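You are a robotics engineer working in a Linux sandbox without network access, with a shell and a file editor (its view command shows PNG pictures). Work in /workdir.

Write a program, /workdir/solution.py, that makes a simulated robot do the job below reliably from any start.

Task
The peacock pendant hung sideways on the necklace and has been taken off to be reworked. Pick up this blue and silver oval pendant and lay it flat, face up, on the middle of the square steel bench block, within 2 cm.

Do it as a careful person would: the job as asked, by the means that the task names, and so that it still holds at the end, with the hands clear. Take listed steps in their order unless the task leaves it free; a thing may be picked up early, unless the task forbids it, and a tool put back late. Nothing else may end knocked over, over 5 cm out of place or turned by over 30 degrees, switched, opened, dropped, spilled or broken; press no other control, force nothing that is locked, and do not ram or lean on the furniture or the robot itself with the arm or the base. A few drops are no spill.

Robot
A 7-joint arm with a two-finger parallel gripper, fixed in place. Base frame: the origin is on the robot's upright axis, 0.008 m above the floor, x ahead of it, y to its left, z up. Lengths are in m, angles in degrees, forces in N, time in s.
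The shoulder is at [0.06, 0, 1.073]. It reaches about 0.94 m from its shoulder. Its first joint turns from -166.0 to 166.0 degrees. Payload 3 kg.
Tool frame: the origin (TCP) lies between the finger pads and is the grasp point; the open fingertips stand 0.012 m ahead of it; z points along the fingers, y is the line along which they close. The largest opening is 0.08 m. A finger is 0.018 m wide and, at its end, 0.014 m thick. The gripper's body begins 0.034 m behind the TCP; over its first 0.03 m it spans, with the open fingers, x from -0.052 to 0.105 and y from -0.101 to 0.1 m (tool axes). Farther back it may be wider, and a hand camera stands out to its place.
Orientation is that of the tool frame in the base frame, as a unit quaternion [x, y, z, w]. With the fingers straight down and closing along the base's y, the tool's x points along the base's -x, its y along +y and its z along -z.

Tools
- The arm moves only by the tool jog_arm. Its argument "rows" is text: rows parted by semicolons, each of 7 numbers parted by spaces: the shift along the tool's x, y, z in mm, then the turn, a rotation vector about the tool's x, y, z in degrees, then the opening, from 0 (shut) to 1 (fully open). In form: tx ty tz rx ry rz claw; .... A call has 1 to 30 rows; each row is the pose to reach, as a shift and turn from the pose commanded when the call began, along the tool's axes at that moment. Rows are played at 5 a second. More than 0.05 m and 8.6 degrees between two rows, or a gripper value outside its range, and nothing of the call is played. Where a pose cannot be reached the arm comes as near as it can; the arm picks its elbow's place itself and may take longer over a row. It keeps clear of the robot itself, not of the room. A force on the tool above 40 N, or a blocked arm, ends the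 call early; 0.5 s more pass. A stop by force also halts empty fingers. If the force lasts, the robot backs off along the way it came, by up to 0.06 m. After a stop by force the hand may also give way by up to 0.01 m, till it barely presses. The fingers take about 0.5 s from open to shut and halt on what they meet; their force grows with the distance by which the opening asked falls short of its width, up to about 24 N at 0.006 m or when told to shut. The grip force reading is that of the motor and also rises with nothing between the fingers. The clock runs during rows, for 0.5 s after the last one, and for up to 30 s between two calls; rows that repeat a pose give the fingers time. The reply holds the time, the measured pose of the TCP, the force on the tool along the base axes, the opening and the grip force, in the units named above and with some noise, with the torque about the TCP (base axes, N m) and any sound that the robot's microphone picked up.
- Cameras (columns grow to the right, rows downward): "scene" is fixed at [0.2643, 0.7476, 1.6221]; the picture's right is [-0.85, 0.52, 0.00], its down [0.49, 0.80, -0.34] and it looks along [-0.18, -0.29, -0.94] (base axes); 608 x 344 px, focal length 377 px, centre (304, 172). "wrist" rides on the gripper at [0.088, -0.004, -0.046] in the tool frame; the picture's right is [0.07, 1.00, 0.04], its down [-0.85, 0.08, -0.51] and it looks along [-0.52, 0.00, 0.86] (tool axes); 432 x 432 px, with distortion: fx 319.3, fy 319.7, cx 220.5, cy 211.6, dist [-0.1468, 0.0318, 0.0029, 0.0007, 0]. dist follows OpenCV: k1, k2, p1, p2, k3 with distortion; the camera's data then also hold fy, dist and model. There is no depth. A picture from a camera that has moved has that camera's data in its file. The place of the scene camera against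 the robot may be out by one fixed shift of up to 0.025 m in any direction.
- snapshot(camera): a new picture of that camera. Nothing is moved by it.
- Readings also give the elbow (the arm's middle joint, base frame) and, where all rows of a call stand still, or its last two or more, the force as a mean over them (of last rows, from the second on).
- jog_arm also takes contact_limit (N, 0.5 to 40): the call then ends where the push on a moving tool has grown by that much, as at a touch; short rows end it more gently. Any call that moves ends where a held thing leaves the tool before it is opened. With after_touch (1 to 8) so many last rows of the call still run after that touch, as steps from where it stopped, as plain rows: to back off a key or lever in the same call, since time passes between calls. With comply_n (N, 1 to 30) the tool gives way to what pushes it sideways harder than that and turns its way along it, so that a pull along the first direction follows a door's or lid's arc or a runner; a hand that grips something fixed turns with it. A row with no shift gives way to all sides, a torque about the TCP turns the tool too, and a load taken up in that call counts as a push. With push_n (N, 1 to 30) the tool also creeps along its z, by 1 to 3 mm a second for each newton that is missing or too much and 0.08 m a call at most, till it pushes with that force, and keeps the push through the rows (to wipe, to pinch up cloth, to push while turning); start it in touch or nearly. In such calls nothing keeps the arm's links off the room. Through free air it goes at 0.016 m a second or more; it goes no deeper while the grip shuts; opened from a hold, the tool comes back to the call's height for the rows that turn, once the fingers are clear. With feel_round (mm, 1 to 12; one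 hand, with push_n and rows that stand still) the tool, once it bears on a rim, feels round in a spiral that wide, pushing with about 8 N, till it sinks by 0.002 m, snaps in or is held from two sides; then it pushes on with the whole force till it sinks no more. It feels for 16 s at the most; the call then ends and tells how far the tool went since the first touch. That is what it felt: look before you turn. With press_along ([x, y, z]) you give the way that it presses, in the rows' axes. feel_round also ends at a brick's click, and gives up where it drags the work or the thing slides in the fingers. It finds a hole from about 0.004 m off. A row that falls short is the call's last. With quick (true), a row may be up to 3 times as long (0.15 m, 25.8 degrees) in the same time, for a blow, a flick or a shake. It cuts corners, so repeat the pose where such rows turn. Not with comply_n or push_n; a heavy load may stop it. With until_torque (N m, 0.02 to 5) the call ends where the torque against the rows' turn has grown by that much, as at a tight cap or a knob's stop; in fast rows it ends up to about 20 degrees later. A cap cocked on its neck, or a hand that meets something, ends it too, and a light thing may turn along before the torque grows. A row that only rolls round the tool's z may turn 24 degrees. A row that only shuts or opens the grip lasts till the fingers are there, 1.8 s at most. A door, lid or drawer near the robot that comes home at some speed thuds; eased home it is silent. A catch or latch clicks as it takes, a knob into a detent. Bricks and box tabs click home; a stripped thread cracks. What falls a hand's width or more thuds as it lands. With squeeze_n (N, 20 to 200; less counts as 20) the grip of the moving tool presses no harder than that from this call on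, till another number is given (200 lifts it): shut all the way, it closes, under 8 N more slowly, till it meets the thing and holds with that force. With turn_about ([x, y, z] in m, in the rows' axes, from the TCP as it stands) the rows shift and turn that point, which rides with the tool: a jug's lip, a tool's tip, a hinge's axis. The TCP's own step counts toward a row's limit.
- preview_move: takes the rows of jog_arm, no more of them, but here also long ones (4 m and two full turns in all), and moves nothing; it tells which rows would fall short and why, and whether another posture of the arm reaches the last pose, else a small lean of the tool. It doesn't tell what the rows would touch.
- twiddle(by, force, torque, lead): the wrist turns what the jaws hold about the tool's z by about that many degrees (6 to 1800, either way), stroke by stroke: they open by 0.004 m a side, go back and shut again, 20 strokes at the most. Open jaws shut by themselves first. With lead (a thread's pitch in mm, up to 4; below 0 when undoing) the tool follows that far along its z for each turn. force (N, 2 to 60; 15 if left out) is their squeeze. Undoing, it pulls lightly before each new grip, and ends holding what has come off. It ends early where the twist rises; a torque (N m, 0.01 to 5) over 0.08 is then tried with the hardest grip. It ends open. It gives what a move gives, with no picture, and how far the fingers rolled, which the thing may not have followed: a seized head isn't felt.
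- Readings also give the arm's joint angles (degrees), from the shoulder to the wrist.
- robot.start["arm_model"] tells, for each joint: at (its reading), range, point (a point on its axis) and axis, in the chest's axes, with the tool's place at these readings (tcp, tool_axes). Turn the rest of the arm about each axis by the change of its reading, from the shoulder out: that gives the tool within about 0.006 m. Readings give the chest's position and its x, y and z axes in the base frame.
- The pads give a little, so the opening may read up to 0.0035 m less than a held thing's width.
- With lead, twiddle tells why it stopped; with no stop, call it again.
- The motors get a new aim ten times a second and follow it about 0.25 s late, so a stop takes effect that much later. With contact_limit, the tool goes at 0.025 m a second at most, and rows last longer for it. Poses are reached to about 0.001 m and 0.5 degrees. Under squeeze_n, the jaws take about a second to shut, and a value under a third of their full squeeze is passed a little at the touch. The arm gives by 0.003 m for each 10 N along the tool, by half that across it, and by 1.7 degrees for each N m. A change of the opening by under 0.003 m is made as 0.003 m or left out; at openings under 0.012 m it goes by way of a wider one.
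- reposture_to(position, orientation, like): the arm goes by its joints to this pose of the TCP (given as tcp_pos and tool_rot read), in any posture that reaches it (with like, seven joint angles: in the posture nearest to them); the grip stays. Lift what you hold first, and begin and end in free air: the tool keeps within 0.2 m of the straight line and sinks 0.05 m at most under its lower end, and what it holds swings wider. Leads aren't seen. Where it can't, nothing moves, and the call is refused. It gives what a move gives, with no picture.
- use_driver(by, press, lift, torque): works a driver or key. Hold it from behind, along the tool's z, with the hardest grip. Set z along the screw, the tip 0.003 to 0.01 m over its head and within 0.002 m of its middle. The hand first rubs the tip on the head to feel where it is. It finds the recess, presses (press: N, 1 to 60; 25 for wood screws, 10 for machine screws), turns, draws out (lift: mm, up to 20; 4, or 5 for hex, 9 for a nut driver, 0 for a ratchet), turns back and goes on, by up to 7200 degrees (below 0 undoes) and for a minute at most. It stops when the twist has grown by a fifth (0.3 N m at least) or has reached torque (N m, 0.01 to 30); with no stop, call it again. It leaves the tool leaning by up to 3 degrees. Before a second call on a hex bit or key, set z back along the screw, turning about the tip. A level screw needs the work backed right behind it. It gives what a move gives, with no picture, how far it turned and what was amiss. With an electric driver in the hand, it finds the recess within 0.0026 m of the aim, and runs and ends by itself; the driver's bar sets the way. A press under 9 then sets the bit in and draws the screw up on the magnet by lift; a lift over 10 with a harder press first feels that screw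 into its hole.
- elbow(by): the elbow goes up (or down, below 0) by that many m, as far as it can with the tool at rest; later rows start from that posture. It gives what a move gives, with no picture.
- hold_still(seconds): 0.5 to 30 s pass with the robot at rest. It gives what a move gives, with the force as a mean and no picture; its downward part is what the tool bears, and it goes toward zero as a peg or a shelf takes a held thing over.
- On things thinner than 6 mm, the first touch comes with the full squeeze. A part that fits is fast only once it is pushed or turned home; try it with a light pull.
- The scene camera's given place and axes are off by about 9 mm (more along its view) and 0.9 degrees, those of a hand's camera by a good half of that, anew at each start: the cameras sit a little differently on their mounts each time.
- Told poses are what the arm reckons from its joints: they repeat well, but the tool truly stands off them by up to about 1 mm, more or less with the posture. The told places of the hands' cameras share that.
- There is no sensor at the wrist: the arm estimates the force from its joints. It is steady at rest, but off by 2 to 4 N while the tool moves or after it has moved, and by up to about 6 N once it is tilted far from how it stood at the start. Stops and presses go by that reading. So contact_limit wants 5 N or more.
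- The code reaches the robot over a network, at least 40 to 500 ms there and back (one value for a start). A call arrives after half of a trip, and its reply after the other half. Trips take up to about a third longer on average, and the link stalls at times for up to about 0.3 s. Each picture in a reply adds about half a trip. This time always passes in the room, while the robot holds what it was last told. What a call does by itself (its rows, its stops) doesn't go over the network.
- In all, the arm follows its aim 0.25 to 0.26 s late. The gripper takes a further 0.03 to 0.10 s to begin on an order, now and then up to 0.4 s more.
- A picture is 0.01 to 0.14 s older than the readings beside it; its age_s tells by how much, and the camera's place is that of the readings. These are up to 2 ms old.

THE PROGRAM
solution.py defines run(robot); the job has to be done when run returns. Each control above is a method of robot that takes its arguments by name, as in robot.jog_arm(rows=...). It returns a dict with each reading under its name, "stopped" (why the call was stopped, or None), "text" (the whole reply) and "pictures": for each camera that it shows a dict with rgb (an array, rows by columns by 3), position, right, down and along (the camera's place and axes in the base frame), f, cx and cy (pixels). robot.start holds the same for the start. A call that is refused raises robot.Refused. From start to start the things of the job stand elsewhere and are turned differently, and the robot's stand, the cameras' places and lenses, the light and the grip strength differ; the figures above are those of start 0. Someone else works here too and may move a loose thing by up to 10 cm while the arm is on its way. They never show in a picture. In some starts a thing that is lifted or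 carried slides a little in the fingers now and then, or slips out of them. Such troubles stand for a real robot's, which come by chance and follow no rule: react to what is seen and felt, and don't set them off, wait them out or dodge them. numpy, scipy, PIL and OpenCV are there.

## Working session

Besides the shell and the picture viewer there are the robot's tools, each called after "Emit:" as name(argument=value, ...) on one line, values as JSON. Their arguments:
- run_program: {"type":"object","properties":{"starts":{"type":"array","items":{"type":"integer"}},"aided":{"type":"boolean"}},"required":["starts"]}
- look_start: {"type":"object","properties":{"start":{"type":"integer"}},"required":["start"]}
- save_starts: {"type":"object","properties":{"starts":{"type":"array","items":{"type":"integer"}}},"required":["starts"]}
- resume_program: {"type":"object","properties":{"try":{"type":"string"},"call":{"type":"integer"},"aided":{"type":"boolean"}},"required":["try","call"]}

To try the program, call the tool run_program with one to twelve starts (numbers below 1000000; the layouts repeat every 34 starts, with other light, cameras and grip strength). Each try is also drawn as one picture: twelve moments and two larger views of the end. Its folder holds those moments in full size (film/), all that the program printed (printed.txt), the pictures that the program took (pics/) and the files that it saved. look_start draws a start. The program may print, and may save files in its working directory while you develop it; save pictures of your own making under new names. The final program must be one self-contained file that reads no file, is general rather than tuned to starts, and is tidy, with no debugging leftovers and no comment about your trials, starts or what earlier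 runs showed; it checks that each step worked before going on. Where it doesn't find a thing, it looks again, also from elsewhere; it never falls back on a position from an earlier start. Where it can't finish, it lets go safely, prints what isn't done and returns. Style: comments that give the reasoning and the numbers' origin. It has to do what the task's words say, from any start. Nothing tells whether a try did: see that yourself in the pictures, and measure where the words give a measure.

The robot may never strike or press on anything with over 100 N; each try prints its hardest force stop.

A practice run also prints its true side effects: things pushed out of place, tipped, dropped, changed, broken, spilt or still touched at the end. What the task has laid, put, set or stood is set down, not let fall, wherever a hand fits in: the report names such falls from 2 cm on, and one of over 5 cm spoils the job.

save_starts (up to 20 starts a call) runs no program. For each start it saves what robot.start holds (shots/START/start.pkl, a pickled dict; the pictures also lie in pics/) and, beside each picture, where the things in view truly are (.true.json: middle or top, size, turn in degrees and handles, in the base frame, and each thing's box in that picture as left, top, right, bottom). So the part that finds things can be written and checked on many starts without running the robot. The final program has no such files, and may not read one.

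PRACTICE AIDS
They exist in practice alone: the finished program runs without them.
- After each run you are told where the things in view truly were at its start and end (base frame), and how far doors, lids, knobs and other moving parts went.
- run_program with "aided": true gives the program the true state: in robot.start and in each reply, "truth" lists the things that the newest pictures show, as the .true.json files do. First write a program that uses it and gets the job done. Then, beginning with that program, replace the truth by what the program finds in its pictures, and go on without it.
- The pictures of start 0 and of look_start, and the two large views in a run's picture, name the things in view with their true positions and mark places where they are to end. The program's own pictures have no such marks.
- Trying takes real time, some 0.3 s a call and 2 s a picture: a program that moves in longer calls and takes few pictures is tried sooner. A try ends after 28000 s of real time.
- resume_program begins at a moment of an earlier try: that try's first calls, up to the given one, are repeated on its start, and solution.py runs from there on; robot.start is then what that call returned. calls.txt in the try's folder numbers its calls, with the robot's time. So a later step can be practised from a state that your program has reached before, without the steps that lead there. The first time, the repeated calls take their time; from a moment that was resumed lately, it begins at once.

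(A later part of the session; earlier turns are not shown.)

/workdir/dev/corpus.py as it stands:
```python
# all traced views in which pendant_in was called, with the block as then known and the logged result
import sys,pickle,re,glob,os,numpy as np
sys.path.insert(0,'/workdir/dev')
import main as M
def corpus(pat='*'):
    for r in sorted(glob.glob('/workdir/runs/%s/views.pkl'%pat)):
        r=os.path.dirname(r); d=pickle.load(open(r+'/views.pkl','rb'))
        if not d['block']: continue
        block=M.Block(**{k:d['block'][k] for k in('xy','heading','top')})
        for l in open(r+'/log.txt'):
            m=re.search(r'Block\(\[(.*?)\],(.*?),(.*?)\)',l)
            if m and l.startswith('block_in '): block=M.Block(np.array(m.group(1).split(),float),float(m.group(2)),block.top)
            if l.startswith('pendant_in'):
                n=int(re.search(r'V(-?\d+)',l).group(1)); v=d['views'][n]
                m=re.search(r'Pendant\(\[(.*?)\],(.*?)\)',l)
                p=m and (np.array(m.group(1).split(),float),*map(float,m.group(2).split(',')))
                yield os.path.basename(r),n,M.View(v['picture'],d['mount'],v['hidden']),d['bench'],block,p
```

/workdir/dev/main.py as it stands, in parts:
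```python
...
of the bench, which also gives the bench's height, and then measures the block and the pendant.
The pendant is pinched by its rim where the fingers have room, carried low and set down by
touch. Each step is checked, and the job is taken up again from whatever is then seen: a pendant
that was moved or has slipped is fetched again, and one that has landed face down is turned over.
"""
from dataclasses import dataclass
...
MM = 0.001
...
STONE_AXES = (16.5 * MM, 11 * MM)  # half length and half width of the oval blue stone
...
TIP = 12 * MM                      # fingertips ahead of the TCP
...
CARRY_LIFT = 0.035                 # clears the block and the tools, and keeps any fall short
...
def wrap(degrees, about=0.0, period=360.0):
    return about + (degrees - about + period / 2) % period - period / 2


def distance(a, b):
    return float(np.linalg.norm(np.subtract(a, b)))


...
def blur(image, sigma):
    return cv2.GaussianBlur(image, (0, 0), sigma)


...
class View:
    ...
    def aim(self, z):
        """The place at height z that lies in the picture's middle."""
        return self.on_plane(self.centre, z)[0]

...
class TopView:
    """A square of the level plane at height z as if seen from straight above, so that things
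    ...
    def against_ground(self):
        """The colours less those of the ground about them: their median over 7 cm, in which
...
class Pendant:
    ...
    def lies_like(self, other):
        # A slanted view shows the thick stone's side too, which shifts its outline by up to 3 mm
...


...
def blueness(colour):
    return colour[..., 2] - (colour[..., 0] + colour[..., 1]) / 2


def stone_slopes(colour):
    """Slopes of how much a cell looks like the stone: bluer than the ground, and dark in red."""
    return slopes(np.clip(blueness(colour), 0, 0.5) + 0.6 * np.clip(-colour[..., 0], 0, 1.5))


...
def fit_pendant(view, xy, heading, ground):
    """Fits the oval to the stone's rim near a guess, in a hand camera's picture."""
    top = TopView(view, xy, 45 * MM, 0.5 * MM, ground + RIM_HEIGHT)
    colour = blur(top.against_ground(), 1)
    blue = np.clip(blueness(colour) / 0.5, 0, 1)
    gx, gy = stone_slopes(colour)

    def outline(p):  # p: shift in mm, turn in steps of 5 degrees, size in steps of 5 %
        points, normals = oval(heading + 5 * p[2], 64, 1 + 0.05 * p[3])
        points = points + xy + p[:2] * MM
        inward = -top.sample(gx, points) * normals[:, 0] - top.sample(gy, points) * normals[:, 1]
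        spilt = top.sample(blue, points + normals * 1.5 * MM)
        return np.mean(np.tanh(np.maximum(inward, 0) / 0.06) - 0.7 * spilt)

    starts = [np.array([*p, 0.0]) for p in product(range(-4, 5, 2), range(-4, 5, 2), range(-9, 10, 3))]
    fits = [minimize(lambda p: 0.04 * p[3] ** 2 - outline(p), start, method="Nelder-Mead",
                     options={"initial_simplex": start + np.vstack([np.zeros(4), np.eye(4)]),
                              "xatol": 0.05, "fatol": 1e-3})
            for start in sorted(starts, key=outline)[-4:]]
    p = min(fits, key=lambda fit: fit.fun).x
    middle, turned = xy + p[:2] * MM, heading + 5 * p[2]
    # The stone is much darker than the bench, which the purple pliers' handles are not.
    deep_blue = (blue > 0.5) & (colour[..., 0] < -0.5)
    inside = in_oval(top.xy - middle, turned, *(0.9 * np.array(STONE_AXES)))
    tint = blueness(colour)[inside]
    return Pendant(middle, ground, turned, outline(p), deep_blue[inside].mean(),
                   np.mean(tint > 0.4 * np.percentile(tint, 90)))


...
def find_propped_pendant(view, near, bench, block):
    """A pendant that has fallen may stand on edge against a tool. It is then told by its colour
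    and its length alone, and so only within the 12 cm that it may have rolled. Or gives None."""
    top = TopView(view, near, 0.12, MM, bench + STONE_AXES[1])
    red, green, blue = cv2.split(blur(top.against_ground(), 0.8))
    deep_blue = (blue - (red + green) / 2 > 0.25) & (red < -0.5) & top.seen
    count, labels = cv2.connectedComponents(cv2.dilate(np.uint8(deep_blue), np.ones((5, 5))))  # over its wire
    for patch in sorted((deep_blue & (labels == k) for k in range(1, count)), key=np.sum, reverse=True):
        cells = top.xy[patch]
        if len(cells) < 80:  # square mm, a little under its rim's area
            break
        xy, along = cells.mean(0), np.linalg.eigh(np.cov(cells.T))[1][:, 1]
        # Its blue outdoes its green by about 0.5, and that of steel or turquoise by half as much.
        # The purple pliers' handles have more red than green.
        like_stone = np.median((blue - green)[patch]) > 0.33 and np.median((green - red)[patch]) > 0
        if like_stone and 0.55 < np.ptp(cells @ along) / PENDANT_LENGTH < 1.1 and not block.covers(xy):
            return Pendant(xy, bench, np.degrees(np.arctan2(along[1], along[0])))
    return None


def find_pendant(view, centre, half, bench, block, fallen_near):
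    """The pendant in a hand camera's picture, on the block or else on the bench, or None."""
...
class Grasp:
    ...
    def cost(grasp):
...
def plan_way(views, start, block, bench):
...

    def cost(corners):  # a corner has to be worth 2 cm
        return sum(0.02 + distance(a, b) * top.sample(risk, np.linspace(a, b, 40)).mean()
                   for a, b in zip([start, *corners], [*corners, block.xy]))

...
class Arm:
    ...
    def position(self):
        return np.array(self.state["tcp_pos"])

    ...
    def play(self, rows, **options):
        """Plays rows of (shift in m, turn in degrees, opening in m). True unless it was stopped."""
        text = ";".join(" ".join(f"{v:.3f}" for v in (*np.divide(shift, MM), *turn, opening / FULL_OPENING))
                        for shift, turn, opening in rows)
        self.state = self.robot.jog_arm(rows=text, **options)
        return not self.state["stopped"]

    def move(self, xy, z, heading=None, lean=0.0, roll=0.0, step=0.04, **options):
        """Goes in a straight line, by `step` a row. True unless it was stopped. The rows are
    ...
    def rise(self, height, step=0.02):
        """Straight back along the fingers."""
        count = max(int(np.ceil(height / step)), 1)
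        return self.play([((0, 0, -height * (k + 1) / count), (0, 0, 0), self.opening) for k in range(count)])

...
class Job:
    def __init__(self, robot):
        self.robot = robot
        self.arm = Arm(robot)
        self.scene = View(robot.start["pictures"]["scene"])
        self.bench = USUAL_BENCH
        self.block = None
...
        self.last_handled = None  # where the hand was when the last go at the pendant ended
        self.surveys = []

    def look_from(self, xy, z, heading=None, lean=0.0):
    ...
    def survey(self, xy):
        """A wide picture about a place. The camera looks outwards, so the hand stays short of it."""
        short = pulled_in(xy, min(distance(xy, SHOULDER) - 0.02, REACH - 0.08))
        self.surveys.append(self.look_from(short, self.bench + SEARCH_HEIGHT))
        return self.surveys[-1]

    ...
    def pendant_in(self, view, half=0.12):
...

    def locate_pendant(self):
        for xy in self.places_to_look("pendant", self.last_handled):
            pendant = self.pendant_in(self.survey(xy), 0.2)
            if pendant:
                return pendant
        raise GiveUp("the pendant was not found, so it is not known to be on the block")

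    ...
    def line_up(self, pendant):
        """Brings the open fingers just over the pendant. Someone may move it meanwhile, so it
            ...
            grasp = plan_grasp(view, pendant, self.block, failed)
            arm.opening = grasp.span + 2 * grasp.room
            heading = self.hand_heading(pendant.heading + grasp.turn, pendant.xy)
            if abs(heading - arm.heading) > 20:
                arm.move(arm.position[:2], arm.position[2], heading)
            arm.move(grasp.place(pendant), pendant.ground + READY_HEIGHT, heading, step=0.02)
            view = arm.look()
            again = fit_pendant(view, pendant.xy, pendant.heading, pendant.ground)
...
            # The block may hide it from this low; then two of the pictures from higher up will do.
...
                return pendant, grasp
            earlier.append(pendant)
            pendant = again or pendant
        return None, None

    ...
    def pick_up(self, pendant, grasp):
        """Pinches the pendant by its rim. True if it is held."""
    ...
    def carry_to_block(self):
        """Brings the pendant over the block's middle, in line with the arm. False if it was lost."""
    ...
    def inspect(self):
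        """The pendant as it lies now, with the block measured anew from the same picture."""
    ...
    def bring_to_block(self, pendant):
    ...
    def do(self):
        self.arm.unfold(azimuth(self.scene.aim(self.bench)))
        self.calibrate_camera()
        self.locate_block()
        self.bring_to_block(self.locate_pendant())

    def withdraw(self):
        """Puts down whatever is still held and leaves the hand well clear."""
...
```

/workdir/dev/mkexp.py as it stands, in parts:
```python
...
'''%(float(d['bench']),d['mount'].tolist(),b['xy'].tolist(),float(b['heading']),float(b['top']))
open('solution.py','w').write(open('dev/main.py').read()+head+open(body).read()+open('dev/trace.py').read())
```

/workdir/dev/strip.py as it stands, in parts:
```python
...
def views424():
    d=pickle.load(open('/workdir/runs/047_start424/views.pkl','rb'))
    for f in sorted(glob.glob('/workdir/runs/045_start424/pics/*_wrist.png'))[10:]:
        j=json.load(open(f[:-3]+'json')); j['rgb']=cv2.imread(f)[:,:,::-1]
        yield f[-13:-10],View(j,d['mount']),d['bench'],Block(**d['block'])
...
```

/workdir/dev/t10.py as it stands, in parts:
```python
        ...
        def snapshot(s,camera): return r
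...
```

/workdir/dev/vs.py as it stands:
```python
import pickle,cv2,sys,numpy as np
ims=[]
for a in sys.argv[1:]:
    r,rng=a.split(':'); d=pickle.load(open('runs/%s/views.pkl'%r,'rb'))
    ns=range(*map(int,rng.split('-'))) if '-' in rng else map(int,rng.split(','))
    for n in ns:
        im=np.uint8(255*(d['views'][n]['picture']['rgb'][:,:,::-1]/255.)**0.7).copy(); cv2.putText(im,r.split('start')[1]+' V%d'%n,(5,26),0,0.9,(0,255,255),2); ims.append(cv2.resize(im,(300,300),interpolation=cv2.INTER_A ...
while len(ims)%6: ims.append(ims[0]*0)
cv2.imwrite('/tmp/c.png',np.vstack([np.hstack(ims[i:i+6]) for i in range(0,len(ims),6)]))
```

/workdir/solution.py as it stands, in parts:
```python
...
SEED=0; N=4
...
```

View /tmp/c.png

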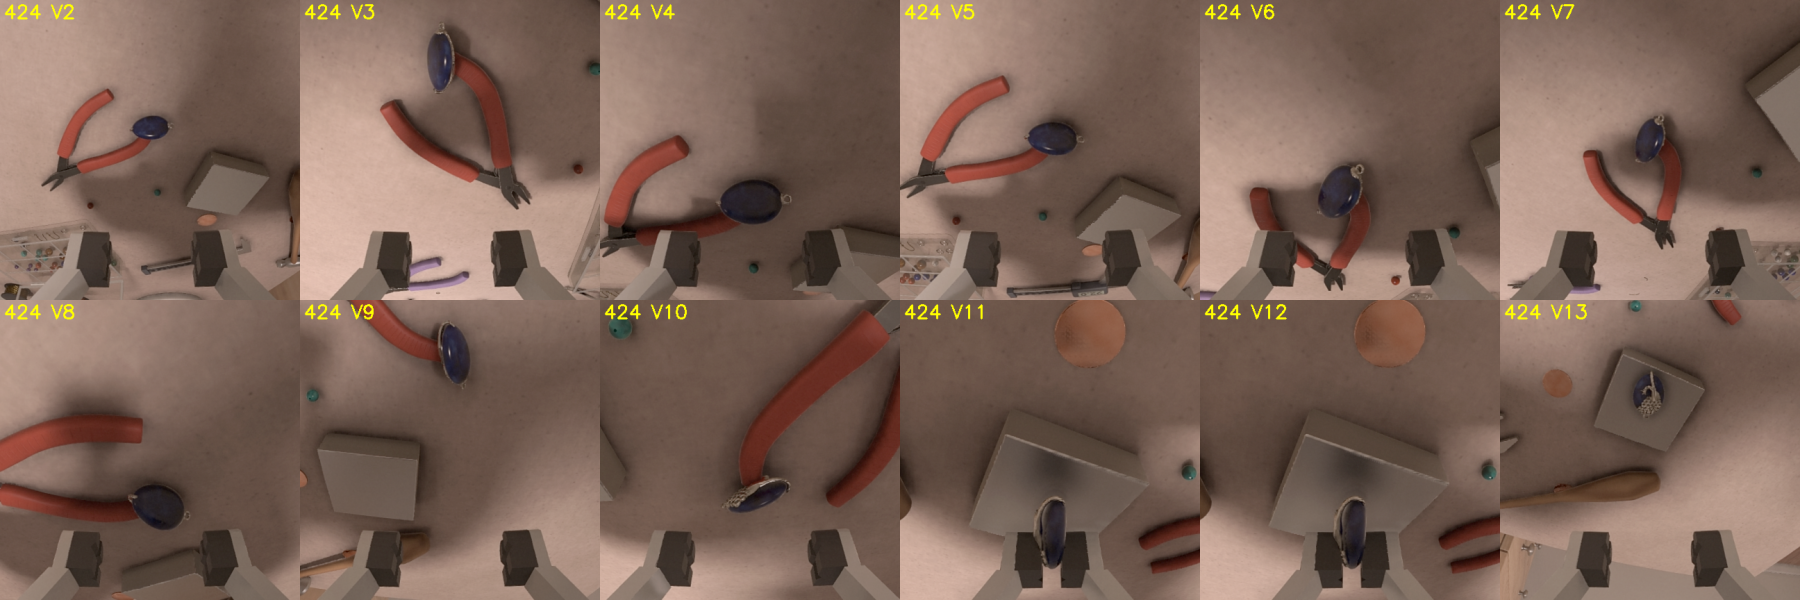

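```bash
cd /workdir && python - <<'E'
s=open('dev/main.py').read()
def rep(a,b):
    global s
    assert s.count(a)==1,(s.count(a),a); s=s.replace(a,b)
rep('''        # and turns so plump an oval by up to 15 degrees.
        return distance(self.xy, other.xy) < 4 * MM and abs(wrap(self.heading - other.heading, period=180)) < 20
''','''        # and turns so plump an oval by up to 15 degrees. On edge, only its place can be compared.
        turn = abs(wrap(self.heading - other.heading, period=180)) if self.outline else 0
        return distance(self.xy, other.xy) < 4 * MM and turn < 20
''')
rep('''            # The block may hide it from this low; then two of the pictures from higher up will do.
            if (again.plausible and pendant.lies_like(again)) or any(map(pendant.lies_like, earlier)):
                return pendant, grasp
            earlier.append(pendant)
            pendant = self.pendant_in(view) or pendant
''','''            if not (again.plausible and pendant.lies_like(again)):
                again = self.pendant_in(view)
            # The block may hide it from this low; then two of the pictures from higher up will do.
            if (again and pendant.lies_like(again)) or any(map(pendant.lies_like, earlier)):
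                return pendant, grasp
            earlier.append(pendant)
            pendant = again or pendant
''')
open('dev/main.py','w').write(s)
E
cat > dev/drop2.py <<'E'
# recovery practice: after the job, let the pendant fall on the pliers' handles and recover it again
def run(robot):
    job=Job(robot); arm=job.arm
    rng=np.random.default_rng(int(abs(robot.start['tcp_pos'][0])*1e5)+SEED)
    def truth():
        out={}
        T=robot.snapshot(camera='wrist').get('truth') or []
        T=T if isinstance(T,list) else sum((v if isinstance(v,list) else [v] for v in T.values()),[])
        for t in T:
            if t.get('name')=='peacock pendant' and 'centre' in t:
                m=np.array(t['centre']); out['p']=(np.round((m[:2]-job.block.xy)/MM).tolist(),'z%.0f'%((m[2]-job.bench)/MM))
            if t.get('name')=='flat-nose pliers' and 'centre' in t: out['pl']=(np.round(t['centre'][:2],3).tolist(),[v for k,v in t.items() if 'turn' in k or 'yaw' in k])
        return out
    try:
        job.do()
        for k in range(N):
            v=job.survey(job.block.xy+np.array([0.12,-0.10])); top=TopView(v,job.block.xy+np.array([0.12,-0.10]),0.15,MM,job.bench+0.005)
            c=top.colour; red=cv2.erode(np.uint8((c[...,0]-c[...,1]-np.median((c[...,0]-c[...,1])[top.seen])>0.5)&top.seen),np.ones((5,5)))>0
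            n,lab,st,_=cv2.connectedComponentsWithStats(np.uint8(red)); cells=top.xy[red&(st[lab,4]>120)]
            cells=cells[np.argsort(cells[:,0])[:len(cells)//2]]
            arm.move(job.block.xy,job.bench+0.14)
            p,g=job.line_up(job.inspect())
            if not (p and job.pick_up(p,g) and job.carry_to_block()):
                print('slipped by itself')
            else:
                z=job.bench+TIP+CARRY_LIFT
                arm.move(cells[rng.integers(len(cells))]+rng.normal(0,5*MM,2),z+0.005,arm.heading+rng.uniform(-40,40),lean=rng.choice([0,25]),roll=rng.choice([-12,0,12]))
                arm.opening=0.034; arm.play([((0,0,0),(0,0,0),0.034)]*2); arm.rise(0.02)
            print('DROP',k,file=_LOG); t0=arm.state['time']
            job.last_handled=arm.position[:2]; p=job.inspect(); print(k,truth(),'seen',p and ('up' if p.face_up else 'DOWN'),end=' ')
            job.bring_to_block(p or job.locate_pendant())
            print('->',truth(),'%.0fs'%(arm.state['time']-t0))
    except GiveUp as e: print('GIVEUP',e)
    job.withdraw()
E
(cat dev/main.py; echo 'SEED=0; N=4'; cat dev/drop2.py dev/trace.py) > solution.py; python -c "import ast;ast.parse(open('solution.py').read())"
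```

```text
(no output)
```

Emit:
run_program(starts=[409,420,425,433], aided=true)

```text
start 409: the program ran to its end; ended at 509 s after 389 calls; force stops 0; side effects: stray bead was pushed out of place; picture: runs/050_start409/film.png
truly, at the start (base frame, m): peacock pendant middle [0.464, 0.375, 0.772], turned -101.0 degrees; bench block face top [0.433, 0.654, 0.785], turned -62.0 degrees; copper disc middle [0.335, 0.65, 0.767], turned -97.0 degrees; steel bench block middle [0.433, 0.654, 0.775], turned -56.0 degrees; copper disc middle [0.376, 0.754, 0.767], turned -33.0 degrees; turquoise bead middle [0.471, 0.511, 0.77], turned 47.0 degrees; copper disc middle [0.396, 0.737, 0.767], turned -32.0 degrees
truly, at the end (base frame, m): peacock pendant middle [0.433, 0.654, 0.791], turned 149.0 degrees; bench block face top [0.434, 0.655, 0.785], turned -63.0 degrees; turquoise bead middle [0.32, 0.486, 0.77], turned 155.0 degrees; copper disc middle [0.335, 0.65, 0.767], turned -97.0 degrees; steel bench block middle [0.434, 0.655, 0.775], turned -57.0 degrees; flat-nose pliers handle middle [0.52, 0.493, 0.77], turned to -0.0 degrees (shut 17.0, open 0.0); flat-nose pliers middle [0.551, 0.474, 0.77], turned 46.0 degrees; copper disc middle [0.396, 0.737, 0.767], turned -32.0 degrees; carnelian bead middle [0.535, 0.678, 0.77], turned -95.0 degrees; copper disc middle [0.376, 0.754, 0.767], turned -33.0 degrees; caliper slide middle [0.478, 0.794, 0.772], slid to 0.022 (shut 0.0, open 0.1); digital caliper middle [0.502, 0.776, 0.77], turned -12.0 degrees; chasing hammer middle [0.337, 0.79, 0.778], turned 53.0 degrees; chain-nose pliers handle middle [0.64, 0.35, 0.77], turned to -0.0 degrees (shut 17.0, open 0.0); stone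 bead link middle [0.679, 0.623, 0.774], turned -71.0 degrees; chain-nose pliers middle [0.651, 0.316, 0.77], turned 5.0 degrees
truly, parts that move: flat-nose pliers handle turns from 17 (shut) to 0 (open) degrees: -0 at the start, -0 to -0 on the way, -0 at the end; chain-nose pliers handle turns from 17 (shut) to 0 (open) degrees: -0 at the start, -0 to -0 on the way, -0 at the end; caliper slide slides from 0 (shut) to 100 (open) mm: 22 at the start, 22 to 22 on the way, 22 at the end; white task lamp switch turns from 0 (shut) to 60 (open) degrees: 60 at the start, 60 to 60 on the way, 60 at the end; large jump ring end turns from 0 (shut) to 35 (open) degrees: 0 at the start, 0 to 0 on the way, 0 at the end; bead box lid turns from 0 (shut) to 105 (open) degrees: 94.5 at the start, 94.5 to 94.5 on the way, 94.5 at the end
0 {'p': ([57.0, -135.0], 'z4'), 'pl': ([0.544, 0.472], [45.0])} seen DOWN -> {'p': ([2.0, 2.0], 'z25'), 'pl': ([0.544, 0.472], [45.0])} 74s
1 {'p': ([86.0, -185.0], 'z6'), 'pl': ([0.544, 0.472], [45.0])} seen up -> {'p': ([1.0, -2.0], 'z25'), 'pl': ([0.551, 0.474], [46.0])} 169s
2 {'p': ([16.0, -185.0], 'z4'), 'pl': ([0.551, 0.474], [46.0])} seen DOWN -> {'p': ([-8.0, 3.0], 'z25'), 'pl': ([0.551, 0.474], [46.0])} 93s
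3 {'p': ([119.0, -267.0], 'z6'), 'pl': ([0.551, 0.474], [46.0])} seen up -> {'p': ([2.0, 0.0], 'z25'), 'pl': ([0.551, 0.474], [46.0])} 27s

start 420: the program ran to its end; ended at 409 s after 268 calls; force stops 1, the hardest at 40 N; side effects: pendant tipped; pendant doesn't lie flat; picture: runs/050_start420/film.png
truly, at the start (base frame, m): peacock pendant middle [0.268, 0.39, 0.759], turned -30.0 degrees; bench block face top [0.301, 0.674, 0.772], turned -60.0 degrees
truly, at the end (base frame, m): peacock pendant middle [0.466, 0.583, 0.757], turned 147.0 degrees; bench block face top [0.302, 0.674, 0.772], turned -60.0 degrees; flat-nose pliers middle [0.484, 0.592, 0.757], turned 66.0 degrees; flat-nose pliers handle middle [0.449, 0.598, 0.757], turned to -0.0 degrees (shut 17.0, open 0.0); turquoise bead middle [0.355, 0.605, 0.757], turned -40.0 degrees; carnelian bead middle [0.432, 0.618, 0.757], turned -14.0 degrees; steel bench block middle [0.302, 0.674, 0.762], turned -54.0 degrees; digital caliper middle [0.361, 0.78, 0.757], turned -82.0 degrees; copper disc middle [0.27, 0.748, 0.754], turned -100.0 degrees; copper disc middle [0.304, 0.786, 0.754], turned -60.0 degrees; copper disc middle [0.273, 0.775, 0.754], turned -60.0 degrees; caliper slide middle [0.37, 0.81, 0.759], slid to 0.022 (shut 0.0, open 0.1); bead box lid middle [0.658, 0.759, 0.845], turned to 105.0 degrees (shut 0.0, open 105.0); bead organiser box middle [0.575, 0.778, 0.767], turned -102.0 degrees; tiger eye bead middle [0.59, 0.8, 0.763], turned -8.0 degrees; tiger eye bead middle [0.578, 0.819, 0.763], turned -55.0 degrees
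truly, parts that move: flat-nose pliers handle turns from 17 (shut) to 0 (open) degrees: -0 at the start, -0 to -0 on the way, -0 at the end; caliper slide slides from 0 (shut) to 100 (open) mm: 22 at the start, 22 to 22 on the way, 22 at the end; chain-nose pliers handle turns from 17 (shut) to 0 (open) degrees: -0 at the start, -0 to -0 on the way, -0 at the end; bead box lid turns from 0 (shut) to 105 (open) degrees: 105 at the start, 105 to 105 on the way, 105 at the end
0 {'p': ([139.0, -67.0], 'z10'), 'pl': ([0.482, 0.588], [66.0])} seen up -> {'p': ([-0.0, -6.0], 'z25'), 'pl': ([0.482, 0.588], [66.0])} 52s
1 {'p': ([167.0, -92.0], 'z5'), 'pl': ([0.482, 0.588], [66.0])} seen DOWN GIVEUP the pendant could not be laid face up on the block's middle

start 425: the program ran to its end; ended at 461 s after 239 calls; force stops 1, the hardest at 40 N; side effects: none; picture: runs/050_start425/film.png
truly, at the start (base frame, m): peacock pendant middle [0.191, 0.363, 0.767], turned -70.0 degrees; bench block face top [0.291, 0.693, 0.781], turned -59.0 degrees
truly, at the end (base frame, m): peacock pendant middle [0.291, 0.693, 0.786], turned 160.0 degrees; bench block face top [0.29, 0.692, 0.781], turned -59.0 degrees; steel bench block middle [0.29, 0.692, 0.771], turned -53.0 degrees; turquoise bead middle [0.365, 0.644, 0.765], turned 11.0 degrees; flat-nose pliers middle [0.403, 0.518, 0.766], turned -5.0 degrees; flat-nose pliers handle middle [0.398, 0.554, 0.766], turned to -0.0 degrees (shut 17.0, open 0.0); carnelian bead middle [0.407, 0.634, 0.765], turned -17.0 degrees; copper disc middle [0.147, 0.726, 0.762], turned -57.0 degrees; copper disc middle [0.18, 0.746, 0.762], turned -89.0 degrees; copper disc middle [0.289, 0.777, 0.762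], turned -21.0 degrees; digital caliper middle [0.363, 0.82, 0.766], turned -43.0 degrees; caliper slide middle [0.351, 0.848, 0.768], slid to 0.022 (shut 0.0, open 0.1); stone bead link middle [0.539, 0.658, 0.77], turned -58.0 degrees; stone bead link middle [0.554, 0.664, 0.77], turned -83.0 degrees; chasing hammer middle [0.116, 0.845, 0.774], turned 33.0 degrees; tiger eye bead middle [0.563, 0.703, 0.771], turned 73.0 degrees
truly, parts that move: flat-nose pliers handle turns from 17 (shut) to 0 (open) degrees: -0 at the start, -0 to -0 on the way, -0 at the end; caliper slide slides from 0 (shut) to 100 (open) mm: 22 at the start, 22 to 22 on the way, 22 at the end; chain-nose pliers handle turns from 17 (shut) to 0 (open) degrees: -0 at the start, -0 to -0 on the way, -0 at the end; bead box lid turns from 0 (shut) to 105 (open) degrees: 105 at the start, 105 to 105 on the way, 105 at the end; white task lamp switch turns from 0 (shut) to 60 (open) degrees: 60 at the start, 60 to 60 on the way, 60 at the end
0 {'p': ([99.0, -106.0], 'z9'), 'pl': ([0.402, 0.518], [-6.0])} seen up -> {'p': ([0.0, -1.0], 'z25'), 'pl': ([0.403, 0.518], [-5.0])} 110s
1 {'p': ([51.0, -138.0], 'z5'), 'pl': ([0.403, 0.518], [-5.0])} seen up -> {'p': ([-2.0, -3.0], 'z25'), 'pl': ([0.403, 0.518], [-5.0])} 87s
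2 {'p': ([28.0, -181.0], 'z6'), 'pl': ([0.403, 0.518], [-5.0])} seen up -> {'p': ([0.0, 1.0], 'z25'), 'pl': ([0.403, 0.518], [-5.0])} 37s
slipped by itself
3 {'p': ([-0.0, 1.0], 'z25'), 'pl': ([0.403, 0.518], [-5.0])} seen up -> {'p': ([2.0, 1.0], 'z25'), 'pl': ([0.403, 0.518], [-5.0])} 32s

start 433: the program ran to its end; ended at 372 s after 272 calls; force stops 0; side effects: none; picture: runs/050_start433/film.png
truly, at the start (base frame, m): peacock pendant middle [0.461, 0.384, 0.772], turned -21.0 degrees; bench block face top [0.373, 0.617, 0.785], turned -34.0 degrees; flat-nose pliers handle middle [0.506, 0.486, 0.77], turned to -0.0 degrees (shut 17.0, open 0.0); turquoise bead middle [0.447, 0.576, 0.77], turned 34.0 degrees; steel bench block middle [0.373, 0.617, 0.775], turned -28.0 degrees; flat-nose pliers middle [0.539, 0.477, 0.77], turned 62.0 degrees; copper disc middle [0.268, 0.675, 0.767], turned -102.0 degrees; carnelian bead middle [0.499, 0.67, 0.77], turned -68.0 degrees; chain-nose pliers middle [0.617, 0.302, 0.77], turned -10.0 degrees; chain-nose pliers handle middle [0.615, 0.338, 0.77], turned to -0.0 degrees (shut 17.0, open 0.0); copper disc middle [0.392, 0.707, 0.767], turned -66.0 degrees; howlite bead middle [0.567, 0.653, 0.774], turned -18.0 degrees; copper disc middle [0.293, 0.738, 0.767], turned -55.0 degrees; howlite bead middle [0.597, 0.643, 0.774], turned 76.0 degrees; howlite bead middle [0.587, 0.663, 0.774], turned 29.0 degrees; tiger eye bead middle [0.615, 0.638, 0.776], turned 29.0 degrees
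truly, at the end (base frame, m): peacock pendant middle [0.369, 0.615, 0.791], turned 67.0 degrees; bench block face top [0.372, 0.616, 0.785], turned -34.0 degrees; steel bench block middle [0.372, 0.616, 0.775], turned -28.0 degrees; turquoise bead middle [0.447, 0.576, 0.77], turned 34.0 degrees; copper disc middle [0.268, 0.675, 0.767], turned -102.0 degrees; flat-nose pliers handle middle [0.506, 0.482, 0.77], turned to -0.0 degrees (shut 17.0, open 0.0); copper disc middle [0.392, 0.707, 0.767], turned -66.0 degrees; copper disc middle [0.293, 0.738, 0.767], turned -55.0 degrees; carnelian bead middle [0.499, 0.67, 0.77], turned -68.0 degrees; flat-nose pliers middle [0.539, 0.475, 0.77], turned 66.0 degrees; howlite bead middle [0.567, 0.653, 0.774], turned -18.0 degrees; howlite bead middle [0.573, 0.669, 0.774], turned 123.0 degrees; howlite bead middle [0.587, 0.663, 0.774], turned 29.0 degrees; howlite bead middle [0.597, 0.643, 0.774], turned 76.0 degrees; ear wire middle [0.608, 0.605, 0.77], turned -10.0 degrees; chasing hammer middle [0.223, 0.764, 0.778], turned 45.0 degrees
truly, parts that move: flat-nose pliers handle turns from 17 (shut) to 0 (open) degrees: -0 at the start, -0 to -0 on the way, -0 at the end; chain-nose pliers handle turns from 17 (shut) to 0 (open) degrees: -0 at the start, -0 to -0 on the way, -0 at the end; caliper slide slides from 0 (shut) to 100 (open) mm: 22 at the start, 22 to 22 on the way, 22 at the end; large jump ring end turns from 0 (shut) to 35 (open) degrees: 0 at the start, 0 to 0 on the way, 0 at the end; large jump ring end turns from 0 (shut) to 35 (open) degrees: 0 at the start, 0 to 0 on the way, 0 at the end; large jump ring end turns from 0 (shut) to 35 (open) degrees: 0 at the start, 0 to 0 on the way, 0 at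 the end; large jump ring end turns from 0 (shut) to 35 (open) degrees: 0 at the start, 0 to 0 on the way, 0 at the end; large jump ring end turns from 0 (shut) to 35 (open) degrees: -0 at the start, -0 to -0 on the way, -0 at the end
0 {'p': ([72.0, -165.0], 'z4'), 'pl': ([0.539, 0.477], [62.0])} seen DOWN -> {'p': ([-6.0, -1.0], 'z25'), 'pl': ([0.539, 0.477], [62.0])} 73s
1 {'p': ([118.0, -181.0], 'z4'), 'pl': ([0.539, 0.477], [62.0])} seen DOWN -> {'p': ([1.0, -5.0], 'z25'), 'pl': ([0.539, 0.475], [67.0])} 34s
slipped by itself
2 {'p': ([1.0, -5.0], 'z25'), 'pl': ([0.539, 0.475], [67.0])} seen up -> {'p': ([-1.0, -4.0], 'z25')} 32s
3 {'p': ([116.0, -133.0], 'z10'), 'pl': ([0.539, 0.475], [67.0])} seen up -> {'p': ([-4.0, -0.0], 'z25')} 96s
```

```bash
cd /workdir && python dev/summ.py 050 420 | tail -1 | sed 's/,o0[.0-9]*,b[.0-9]*//g' | cut -c1-1800; python dev/summ.py 050 409 | sed 's/,o0[.0-9]*,b[.0-9]*//g'| cut -c1-260
```

```text
  DROP 1 REACH REACH REACH noblock V30:0.468,0.583,h35 V31:0.468,0.582,h33 G(-70,-0.002,0.003) V32:0.465,0.583,h147 V33:0.465,0.584,h-150 G(-80,0,0.003) V34:0.465,0.583,h96 pick:False w0.0425 noblock V35:0.469,0.582,h60 V36:0.467,0.583,h37 G(-70,0,0.003) V37:0.468,0.577,h-138 V38:0.469,0.583,h55 G(90,0.002,0.003) V39:0.468,0.578,h-146 pick:False w0.0449 noblock V40:0.468,0.581,h-138 V41:0.469,0.583,h55 G(90,0.004,0.003) V42:0.468,0.580,h-144 pick:False w0.0451 noblock V43:0.468,0.581,h-138 V44:0.469,0.583,h56 G(90,0.004,0.003) V45:0.469,0.579,h-144 V46:0.469,0.583,h54 G(90,0.004,0.003) V47:0.469,0.579,h-149 pick:False w0.0449 noblock V48:0.468,0.581,h-135 V49:0.469,0.583,h57 G(90,0.002,0.003) V50:0.469,0.579,h-147 V51:0.469,0.583,h55 G(90,0.004,0.003) V52:0.469,0.579,h-147 pick:False w0.0451 noblock V53:0.466,0.583,h44 V54:0.467,0.582,h48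 G(-80,-0.002,0.003) V55:0.469,0.579,h-150 pick:False w0.0451 noblock V56:0.466,0.583,h44 V57:0.466,0.582,h51 G(90,0.002,0.003) V58:0.469,0.579,h-145 V59:0.469,0.584,h62 G(90,0.002,0.003) V60:0.469,0.578,h51 pick:False w0.0449 noblock V61:0.465,0.583,h48 V62:0.466,0.582,h54 G(90,0.002,0.003) pick:False w0.0451 noblock V64:0.465,0.583,h46 V65:0.466,0.582,h55 G(90,0.002,0.003) pick:False w0.0449 noblock V67:0.465,0.583,h46 V68:0.466,0.582,h55 G(90,0.002,0.003) pick:False w0.0449 noblock V70:0.465,0.583,h46 V71:0.466,0.582,h55 G(90,0.002,0.003) pick:False w0.0451 noblock V73:0.465,0.583,h46 V74:0.466,0.582,h54 G(90,0.002,0.003) pick:False w0.0449 noblock V76:0.466,0.583,h45 V77:0.466,0.582,h54 G(90,0.002,0.003) pick:False w0.0449 noblock V79:0.466,0.583,h45 V80:0.466,0.582,h54 G(90,0.002,0.003) pick:False w0.0451 noblock V82:0.465,0.582,h46
409 V6:0.463,0.374,h-10 V7:0.463,0.375,h-8 G(0,0,0.007) pick:True w0.0202 carry:T w0.0202 set V10:0.433,0.653,h57 V12:0.433,0.653,h55 V13:0.433,0.653,h58 G(0,0,0.007) pick:True w0.0199 carry:T w0.0199 
  DROP 0 noblock V16:0.488,0.520,h-4 V17:0.488,0.519,h3 G(-60,0,0.007) V18:0.484,0.523,h66 V19:0.488,0.520,h-7 G(-40,0,0.007) SLIP pick:True w0.0077 carry:T w0.0077 LAY set V23:0.442,0.648,h141 V24:0.442,0.648,h141 G(0,0,0.007) pick:True w0.0204 carry:T w0.020
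  DROP 1 noblock V33:0.518,0.468,h94 V34:0.518,0.469,h95 G(30,-0.002,0.003) pick:False w0.0338 noblock V36:0.518,0.469,h95 V37:0.518,0.469,h94 G(30,0,0.003) pick:False w0.0338 noblock V39:0.518,0.469,h96 V40:0.518,0.469,h94 G(30,0,0.003) pick:False w0.0338 nob
  DROP 2 noblock V85:0.448,0.469,h113 V86:0.448,0.469,h114 G(30,0,0.007) pick:True w0.0226 carry:T w0.0226 set V89:0.435,0.654,h40 V90:0.434,0.654,h37 G(0,0,0.007) pick:True w0.0209 carry:T w0.0204 set V93:0.431,0.650,h55 V94:0.431,0.650,h54 G(0,0,0.007) SLIP 
  DROP 3 noblock V103:0.552,0.388,h65 V104:0.552,0.387,h66 G(0,0,0.007) pick:True w0.0199 carry:T w0.0199 set V107:0.432,0.653,h60
```

```bash
cd /workdir && python dev/summ.py 050 409 | sed -n 3p | grep -oE 'G\([^)]*\)|pick:[A-Za-z]+ w[0-9.]+' | tr '\n' ' '; python dev/vs.py 050_start420:30,31,34,62,63,82 050_start409:11,16,33,34,35,37; grep -n -A8 'pendant_in (,V34' runs/050_start409/log.txt | cut -c1-170;  grep -n -A8 'pendant_in (,V62' runs/050_start420/log.txt | cut -c1-170
```

```text
G(30,-0.002,0.003) pick:False w0.0338 G(30,0,0.003) pick:False w0.0338 G(30,0,0.003) pick:False w0.0338 G(30,0,0.003) pick:False w0.0338 G(10,0.004,0.003) pick:False w0.0288 G(10,0.004,0.003) pick:False w0.0288 G(10,0.004,0.003) pick:False w0.0288 G(20,0.002,0.003) pick:False w0.0307 G(20,0.002,0.003) pick:False w0.0307 G(20,0.002,0.003) G(20,0.002,0.003) pick:False w0.0307 G(20,0,0.003) G(20,0.002,0.003) pick:False w0.0307 G(20,0.002,0.003) G(20,0.002,0.003) pick:False w0.0307 G(20,0.002,0.003) pick:True w0.0214 G(0,0,0.007) pick:True w0.0204 185:pendant_in (,V34) -> Pendant([0.5177 0.4692],0.7661,94.74,0.5405,0.3427,0.4892) 
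186-plan_grasp  -> Grasp(30,-0.002,0.003) 
187-play (6) -> True t172.7 [0.5178, 0.4685, 0.8562] h125 w0.0338 F[-1.1, -0.6, -0.2]  
188-play (4) -> True t174.1 [0.5186, 0.4676, 0.811] h124 w0.0338 F[-0.5, 0.0, 0.5]  
189-look  -> V35 
190-centred  -> False 
191-play (17) -> False t177.2 [0.5192, 0.4676, 0.7857] h124 w0.0338 F[0.2, 0.4, 0.1] stopped in row 13: the force on the tool changed by as much  
192-pick_up  -> False 
193-play (4) -> True t178.6 [0.5185, 0.4674, 0.8563] h124 w0.0338 F[-0.4, 1.0, 0.3]  
328:pendant_in (,V62) -> Pendant([0.4657 0.5819],0.7532,53.52,0.4766,1,0.994) 
329-plan_grasp  -> Grasp(90,0.002,0.003) 
330-play (13) -> True t309.3 [0.4318, 0.5454, 0.8433] h143 w0.0451 F[-0.6, -0.2, -0.9]  
331-play (5) -> True t310.9 [0.4634, 0.5836, 0.7981] h144 w0.0451 F[0.4, -1.0, -0.1]  
332-look  -> V63 
333-centred  -> False 
334-play (17) -> False t314.2 [0.4648, 0.5834, 0.7735] h144 w0.0451 F[0.3, -0.5, 1.9] stopped in row 13: the force on the tool changed by as much  
335-pick_up  -> False 
336-play (4) -> True t315.6 [0.4644, 0.5828, 0.8422] h144 w0.0451 F[0.3, 0.3, -1.1]  
```

View /tmp/c.png

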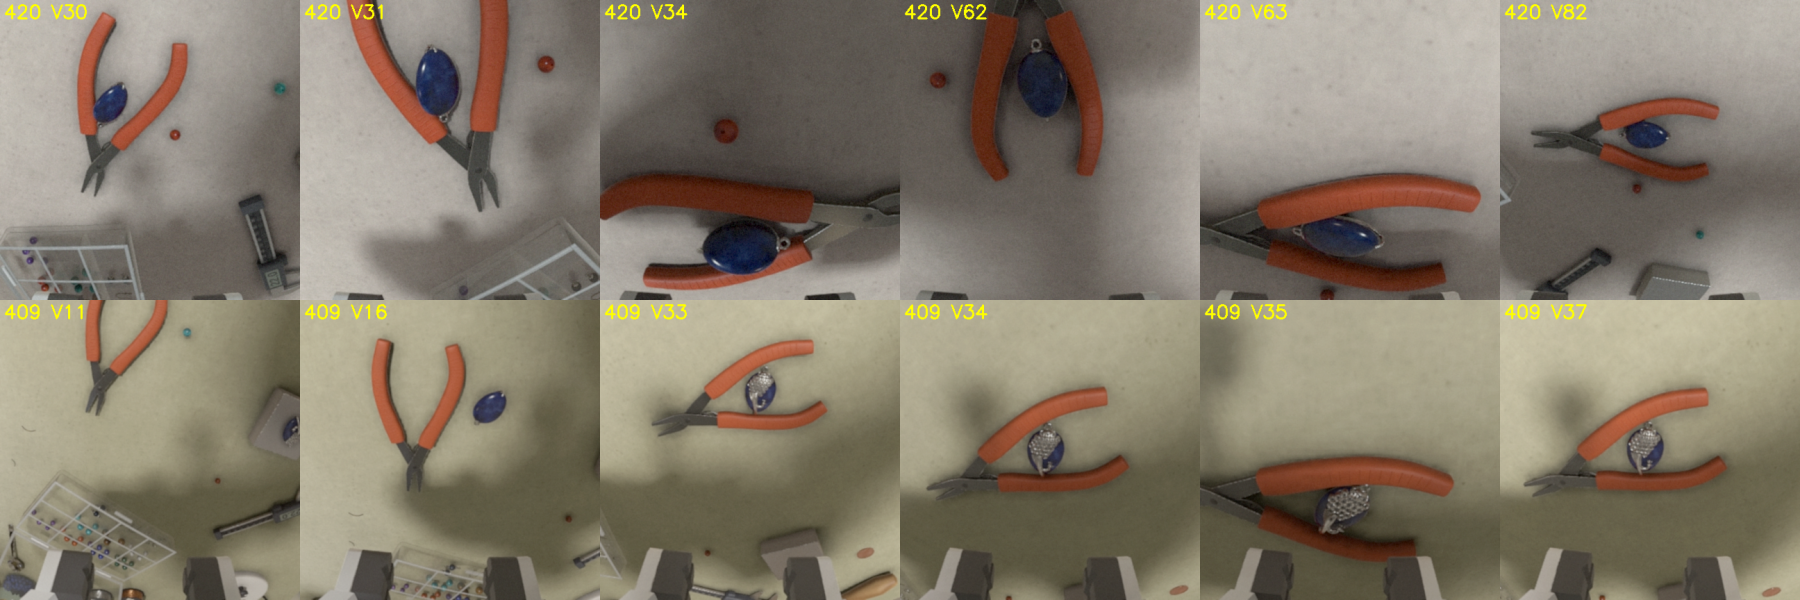

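```bash
cd /workdir && python - <<'E'
import re,ast
s=open('dev/main.py').read()
def rep(a,b):
    global s
    assert s.count(a)==1,(s.count(a),a); s=s.replace(a,b)
rep('''The pendant is pinched by its rim where the fingers have room, carried low and set down by
touch. Each step is checked, and the job is taken up again from whatever is then seen: a pendant
that was moved or has slipped is fetched again, and one that has landed face down is turned over.
''','''The pendant is pinched by its rim where the fingers have room, carried low over bare bench and set
down by touch. Each step is checked, and the job is taken up again from whatever is then seen: a
pendant that was moved or has slipped is fetched again, and one that lies face down is turned over.
''')
rep('''    top = TopView(view, near, 0.12, MM, bench + STONE_AXES[1])
    red, green, blue = cv2.split(blur(top.against_ground(), 0.8))
    deep_blue = (blue - (red + green) / 2 > 0.25) & (red < -0.5) & top.seen
    count, labels = cv2.connectedComponents(cv2.dilate(np.uint8(deep_blue), np.ones((5, 5))))  # over its wire
    for patch in sorted((deep_blue & (labels == k) for k in range(1, count)), key=np.sum, reverse=True):
''','''    top = TopView(view, near, 0.12, MM, bench + STONE_AXES[1])
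    colour = blur(top.against_ground(), 0.8)
    red, green, blue = cv2.split(colour)
    stone = deep_blue(colour) & top.seen
    # Gaps of 4 mm are bridged, as the silver wire crosses the stone.
    count, labels = cv2.connectedComponents(cv2.dilate(np.uint8(stone), np.ones((5, 5))))
    for patch in sorted((stone & (labels == k) for k in range(1, count)), key=np.sum, reverse=True):
''')
rep('''    # The stone is much darker than the bench, which the purple pliers' handles are not.
    deep_blue = (blue > 0.5) & (colour[..., 0] < -0.5)
''','')
rep("deep_blue[inside].mean()","deep_blue(colour)[inside].mean()")
rep('''def stone_slopes(colour):''','''def deep_blue(colour):
    """The cells that are at least half as blue and as dark against the ground as the stone is."""
    return (blueness(colour) > 0.25) & (colour[..., 0] < -0.5)


def stone_slopes(colour):''')
rep('''    def cost(corners):  # a corner has to be worth 2 cm''','''    def cost(corners):  # a corner has to save as much as 2 cm of way''')
rep('''        self.surveys = []
''','''        self.surveys = []         # the wide pictures, which show what stands on the way
''')
open('dev/main.py','w').write(s)
t=ast.parse(s)
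names=[n.name for n in ast.walk(t) if isinstance(n,(ast.FunctionDef,ast.ClassDef))]+[x.id for n in t.body if isinstance(n,ast.Assign) for x in n.targets]+[a.asname or a.name for n in t.body if isinstance(n,(ast.Import,ast.ImportFrom)) for a in n.names]
print('unused:',[n for n in names if len(re.findall(r'\b'+n+r'\b',s))<2],'longest',max(map(len,s.splitlines())),'lines',len(s.splitlines()))
E
diff dev/main_v7.py dev/main.py | grep '^>' | cut -c3-; cp dev/main.py dev/main_v8.py; cp dev/main.py solution.py; python - <<'E'
import sys; sys.path.insert(0,'/workdir/dev')
from strip import views424
import main as M, numpy as np
r=[M.find_pendant(V,V.aim(b),0.12,b,k,np.array([0.31,0.6])) for n,V,b,k in views424()]
print(sum(p is not None for p in r),len(r),max(M.distance(p.xy,[0.308,0.616]) for p in r if p))
E
```

```text
unused: [] longest 113 lines 1095
The pendant is pinched by its rim where the fingers have room, carried low over bare bench and set
down by touch. Each step is checked, and the job is taken up again from whatever is then seen: a
pendant that was moved or has slipped is fetched again, and one that lies face down is turned over.
    outline: float = 0  # how much of its rim lies on the oval, 0 to 1
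    blue: float = 0     # the share of the oval that is deep blue
    bare: float = 0     # the share that has the stone's own tint, however dull the light makes it
        # and turns so plump an oval by up to 15 degrees. On edge, only its place can be compared.
        turn = abs(wrap(self.heading - other.heading, period=180)) if self.outline else 0
        return distance(self.xy, other.xy) < 4 * MM and turn < 20
def deep_blue(colour):
    """The cells that are at least half as blue and as dark against the ground as the stone is."""
    return (blueness(colour) > 0.25) & (colour[..., 0] < -0.5)


    return Pendant(middle, ground, turned, outline(p), deep_blue(colour)[inside].mean(),
    return Pendant(xy, bench, outwards + 90)


def find_propped_pendant(view, near, bench, block):
    """A pendant that has fallen may stand on edge against a tool. It is then told by its colour
    and its length alone, and so only within the 12 cm that it may have rolled. Or gives None."""
    top = TopView(view, near, 0.12, MM, bench + STONE_AXES[1])
    colour = blur(top.against_ground(), 0.8)
    red, green, blue = cv2.split(colour)
    stone = deep_blue(colour) & top.seen
    # Gaps of 4 mm are bridged, as the silver wire crosses the stone.
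    count, labels = cv2.connectedComponents(cv2.dilate(np.uint8(stone), np.ones((5, 5))))
    for patch in sorted((stone & (labels == k) for k in range(1, count)), key=np.sum, reverse=True):
        cells = top.xy[patch]
        if len(cells) < 80:  # square mm, a little under its rim's area
            break
        xy, along = cells.mean(0), np.linalg.eigh(np.cov(cells.T))[1][:, 1]
        # Its blue outdoes its green by about 0.5, and that of steel or turquoise by half as much.
        # The purple pliers' handles have more red than green.
        like_stone = np.median((blue - green)[patch]) > 0.33 and np.median((green - red)[patch]) > 0
        if like_stone and 0.55 < np.ptp(cells @ along) / PENDANT_LENGTH < 1.1 and not block.covers(xy):
            return Pendant(xy, bench, np.degrees(np.arctan2(along[1], along[0])))
    return None
def find_pendant(view, centre, half, bench, block, fallen_near):
    flat = best(bench, centre, half, lambda xy: not block.covers(xy))
    # On edge, one side of it may still follow the oval, with more blue in it than its face has.
    if flat and not flat.outline < 0.45 < flat.blue:
        return flat
    propped = None if fallen_near is None else find_propped_pendant(view, fallen_near, bench, block)
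    return find_leaning_pendant(view, bench, block) or propped or flat
# ---------------------------------------------------------------- the grasp and the way
def not_bench(top):
    """The cells of a top view that show something other than the bench, lit or in shadow."""
    return (tinted | sharp) & top.seen


def without_specks(cells):
    """A 6 mm bead covers some 28 cells; specks of under a third of that are the bench's grain."""
    _, labels, stats, _ = cv2.connectedComponentsWithStats(np.uint8(cells))
    return cells & (stats[labels, cv2.CC_STAT_AREA] >= 9)


def clutter(view, pendant, block):
    """The places about the pendant where something else stands, and how much each one counts."""
    if pendant.ground == block.top:
        return np.zeros((0, 2)), np.zeros(0)
    top = TopView(view, pendant.xy, 0.07, MM, pendant.ground + RIM_HEIGHT)
    taken = not_bench(top)
    # What is a third redder than the bench is neither pendant nor shadow, however close it lies. It
    # counts fivefold: a handle that is pinched by a few square mm would be carried off too.
    red, green, _ = cv2.split(blur(top.against_ground(), 0.8))
    weights = np.maximum(without_specks(taken) | block.covers(top.xy, 2 * MM),
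                         5 * without_specks((red - green > 0.3) & top.seen))
    return top.xy[weights > 0], weights[weights > 0]
    cells, weights = clutter(view, pendant, block)
        crowding = np.clip(1 - gaps / (3 * MM), 0, 1) @ weights
def plan_way(views, start, block, bench):
    """The corners, none or one, of a way to the block that leads over bare bench. Should the
    pendant fall, it then strikes no bead and lodges against no tool."""
    middle = (start + block.xy) / 2
    tops = [TopView(view, middle, 0.25, MM, bench + RIM_HEIGHT) for view in views]
    top = tops[0]
    # From the side, the block and the pendant seem up to 2 cm larger than they are.
    others = ~block.covers(top.xy, 0.02) & (np.linalg.norm(top.xy - start, axis=2) > PENDANT_LENGTH / 2 + 0.02)
    taken = np.any([without_specks(not_bench(t)) for t in tops], 0) & others
    room = cv2.distanceTransform(np.uint8(~taken), cv2.DIST_L2, 3) * MM
    # It bounces about 3 cm. A stretch over a thing counts as ten over bare bench, and an unseen one as two.
    risk = 2 - np.any([t.seen for t in tops], 0) + 9 * np.exp(-(np.minimum(room, 1) / 0.03) ** 2)

    def cost(corners):  # a corner has to save as much as 2 cm of way
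        return sum(0.02 + distance(a, b) * top.sample(risk, np.linspace(a, b, 40)).mean()
                   for a, b in zip([start, *corners], [*corners, block.xy]))

    places = middle + np.array(list(product(np.linspace(-0.1, 0.1, 11), repeat=2)))
    return min([[], *([xy] for xy in places if distance(xy, SHOULDER) < REACH)], key=cost)


        self.failed_grasps = []   # (the pendant's place, the hand's heading)
        self.last_handled = None  # where the hand was when the last go at the pendant ended
        self.surveys = []         # the wide pictures, which show what stands on the way
        short = pulled_in(xy, min(distance(xy, SHOULDER) - 0.02, REACH - 0.08))
        self.surveys.append(self.look_from(short, self.bench + SEARCH_HEIGHT))
        return self.surveys[-1]
        return find_pendant(view, view.aim(self.bench), half, self.bench, self.block, self.last_handled)
    def locate_pendant(self):
        for xy in self.places_to_look("pendant", self.last_handled):
            if not (again.plausible and pendant.lies_like(again)):
                again = self.pendant_in(view)
            if (again and pendant.lies_like(again)) or any(map(pendant.lies_like, earlier)):
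            pendant = again or pendant
        corners = plan_way(self.surveys, arm.position[:2], self.block, self.bench)
        for _ in range(7):
            heading = self.hand_heading(azimuth(self.block.xy), self.block.xy)
            elif corners:
                arm.move(corners.pop(), z, (arm.heading + heading) / 2, step=0.025)
            elif arm.move(self.block.xy, z, heading, step=0.025):
            self.last_handled = self.arm.position[:2]
            pendant = self.inspect() or self.locate_pendant()
35 38 0.008389858235602567
```

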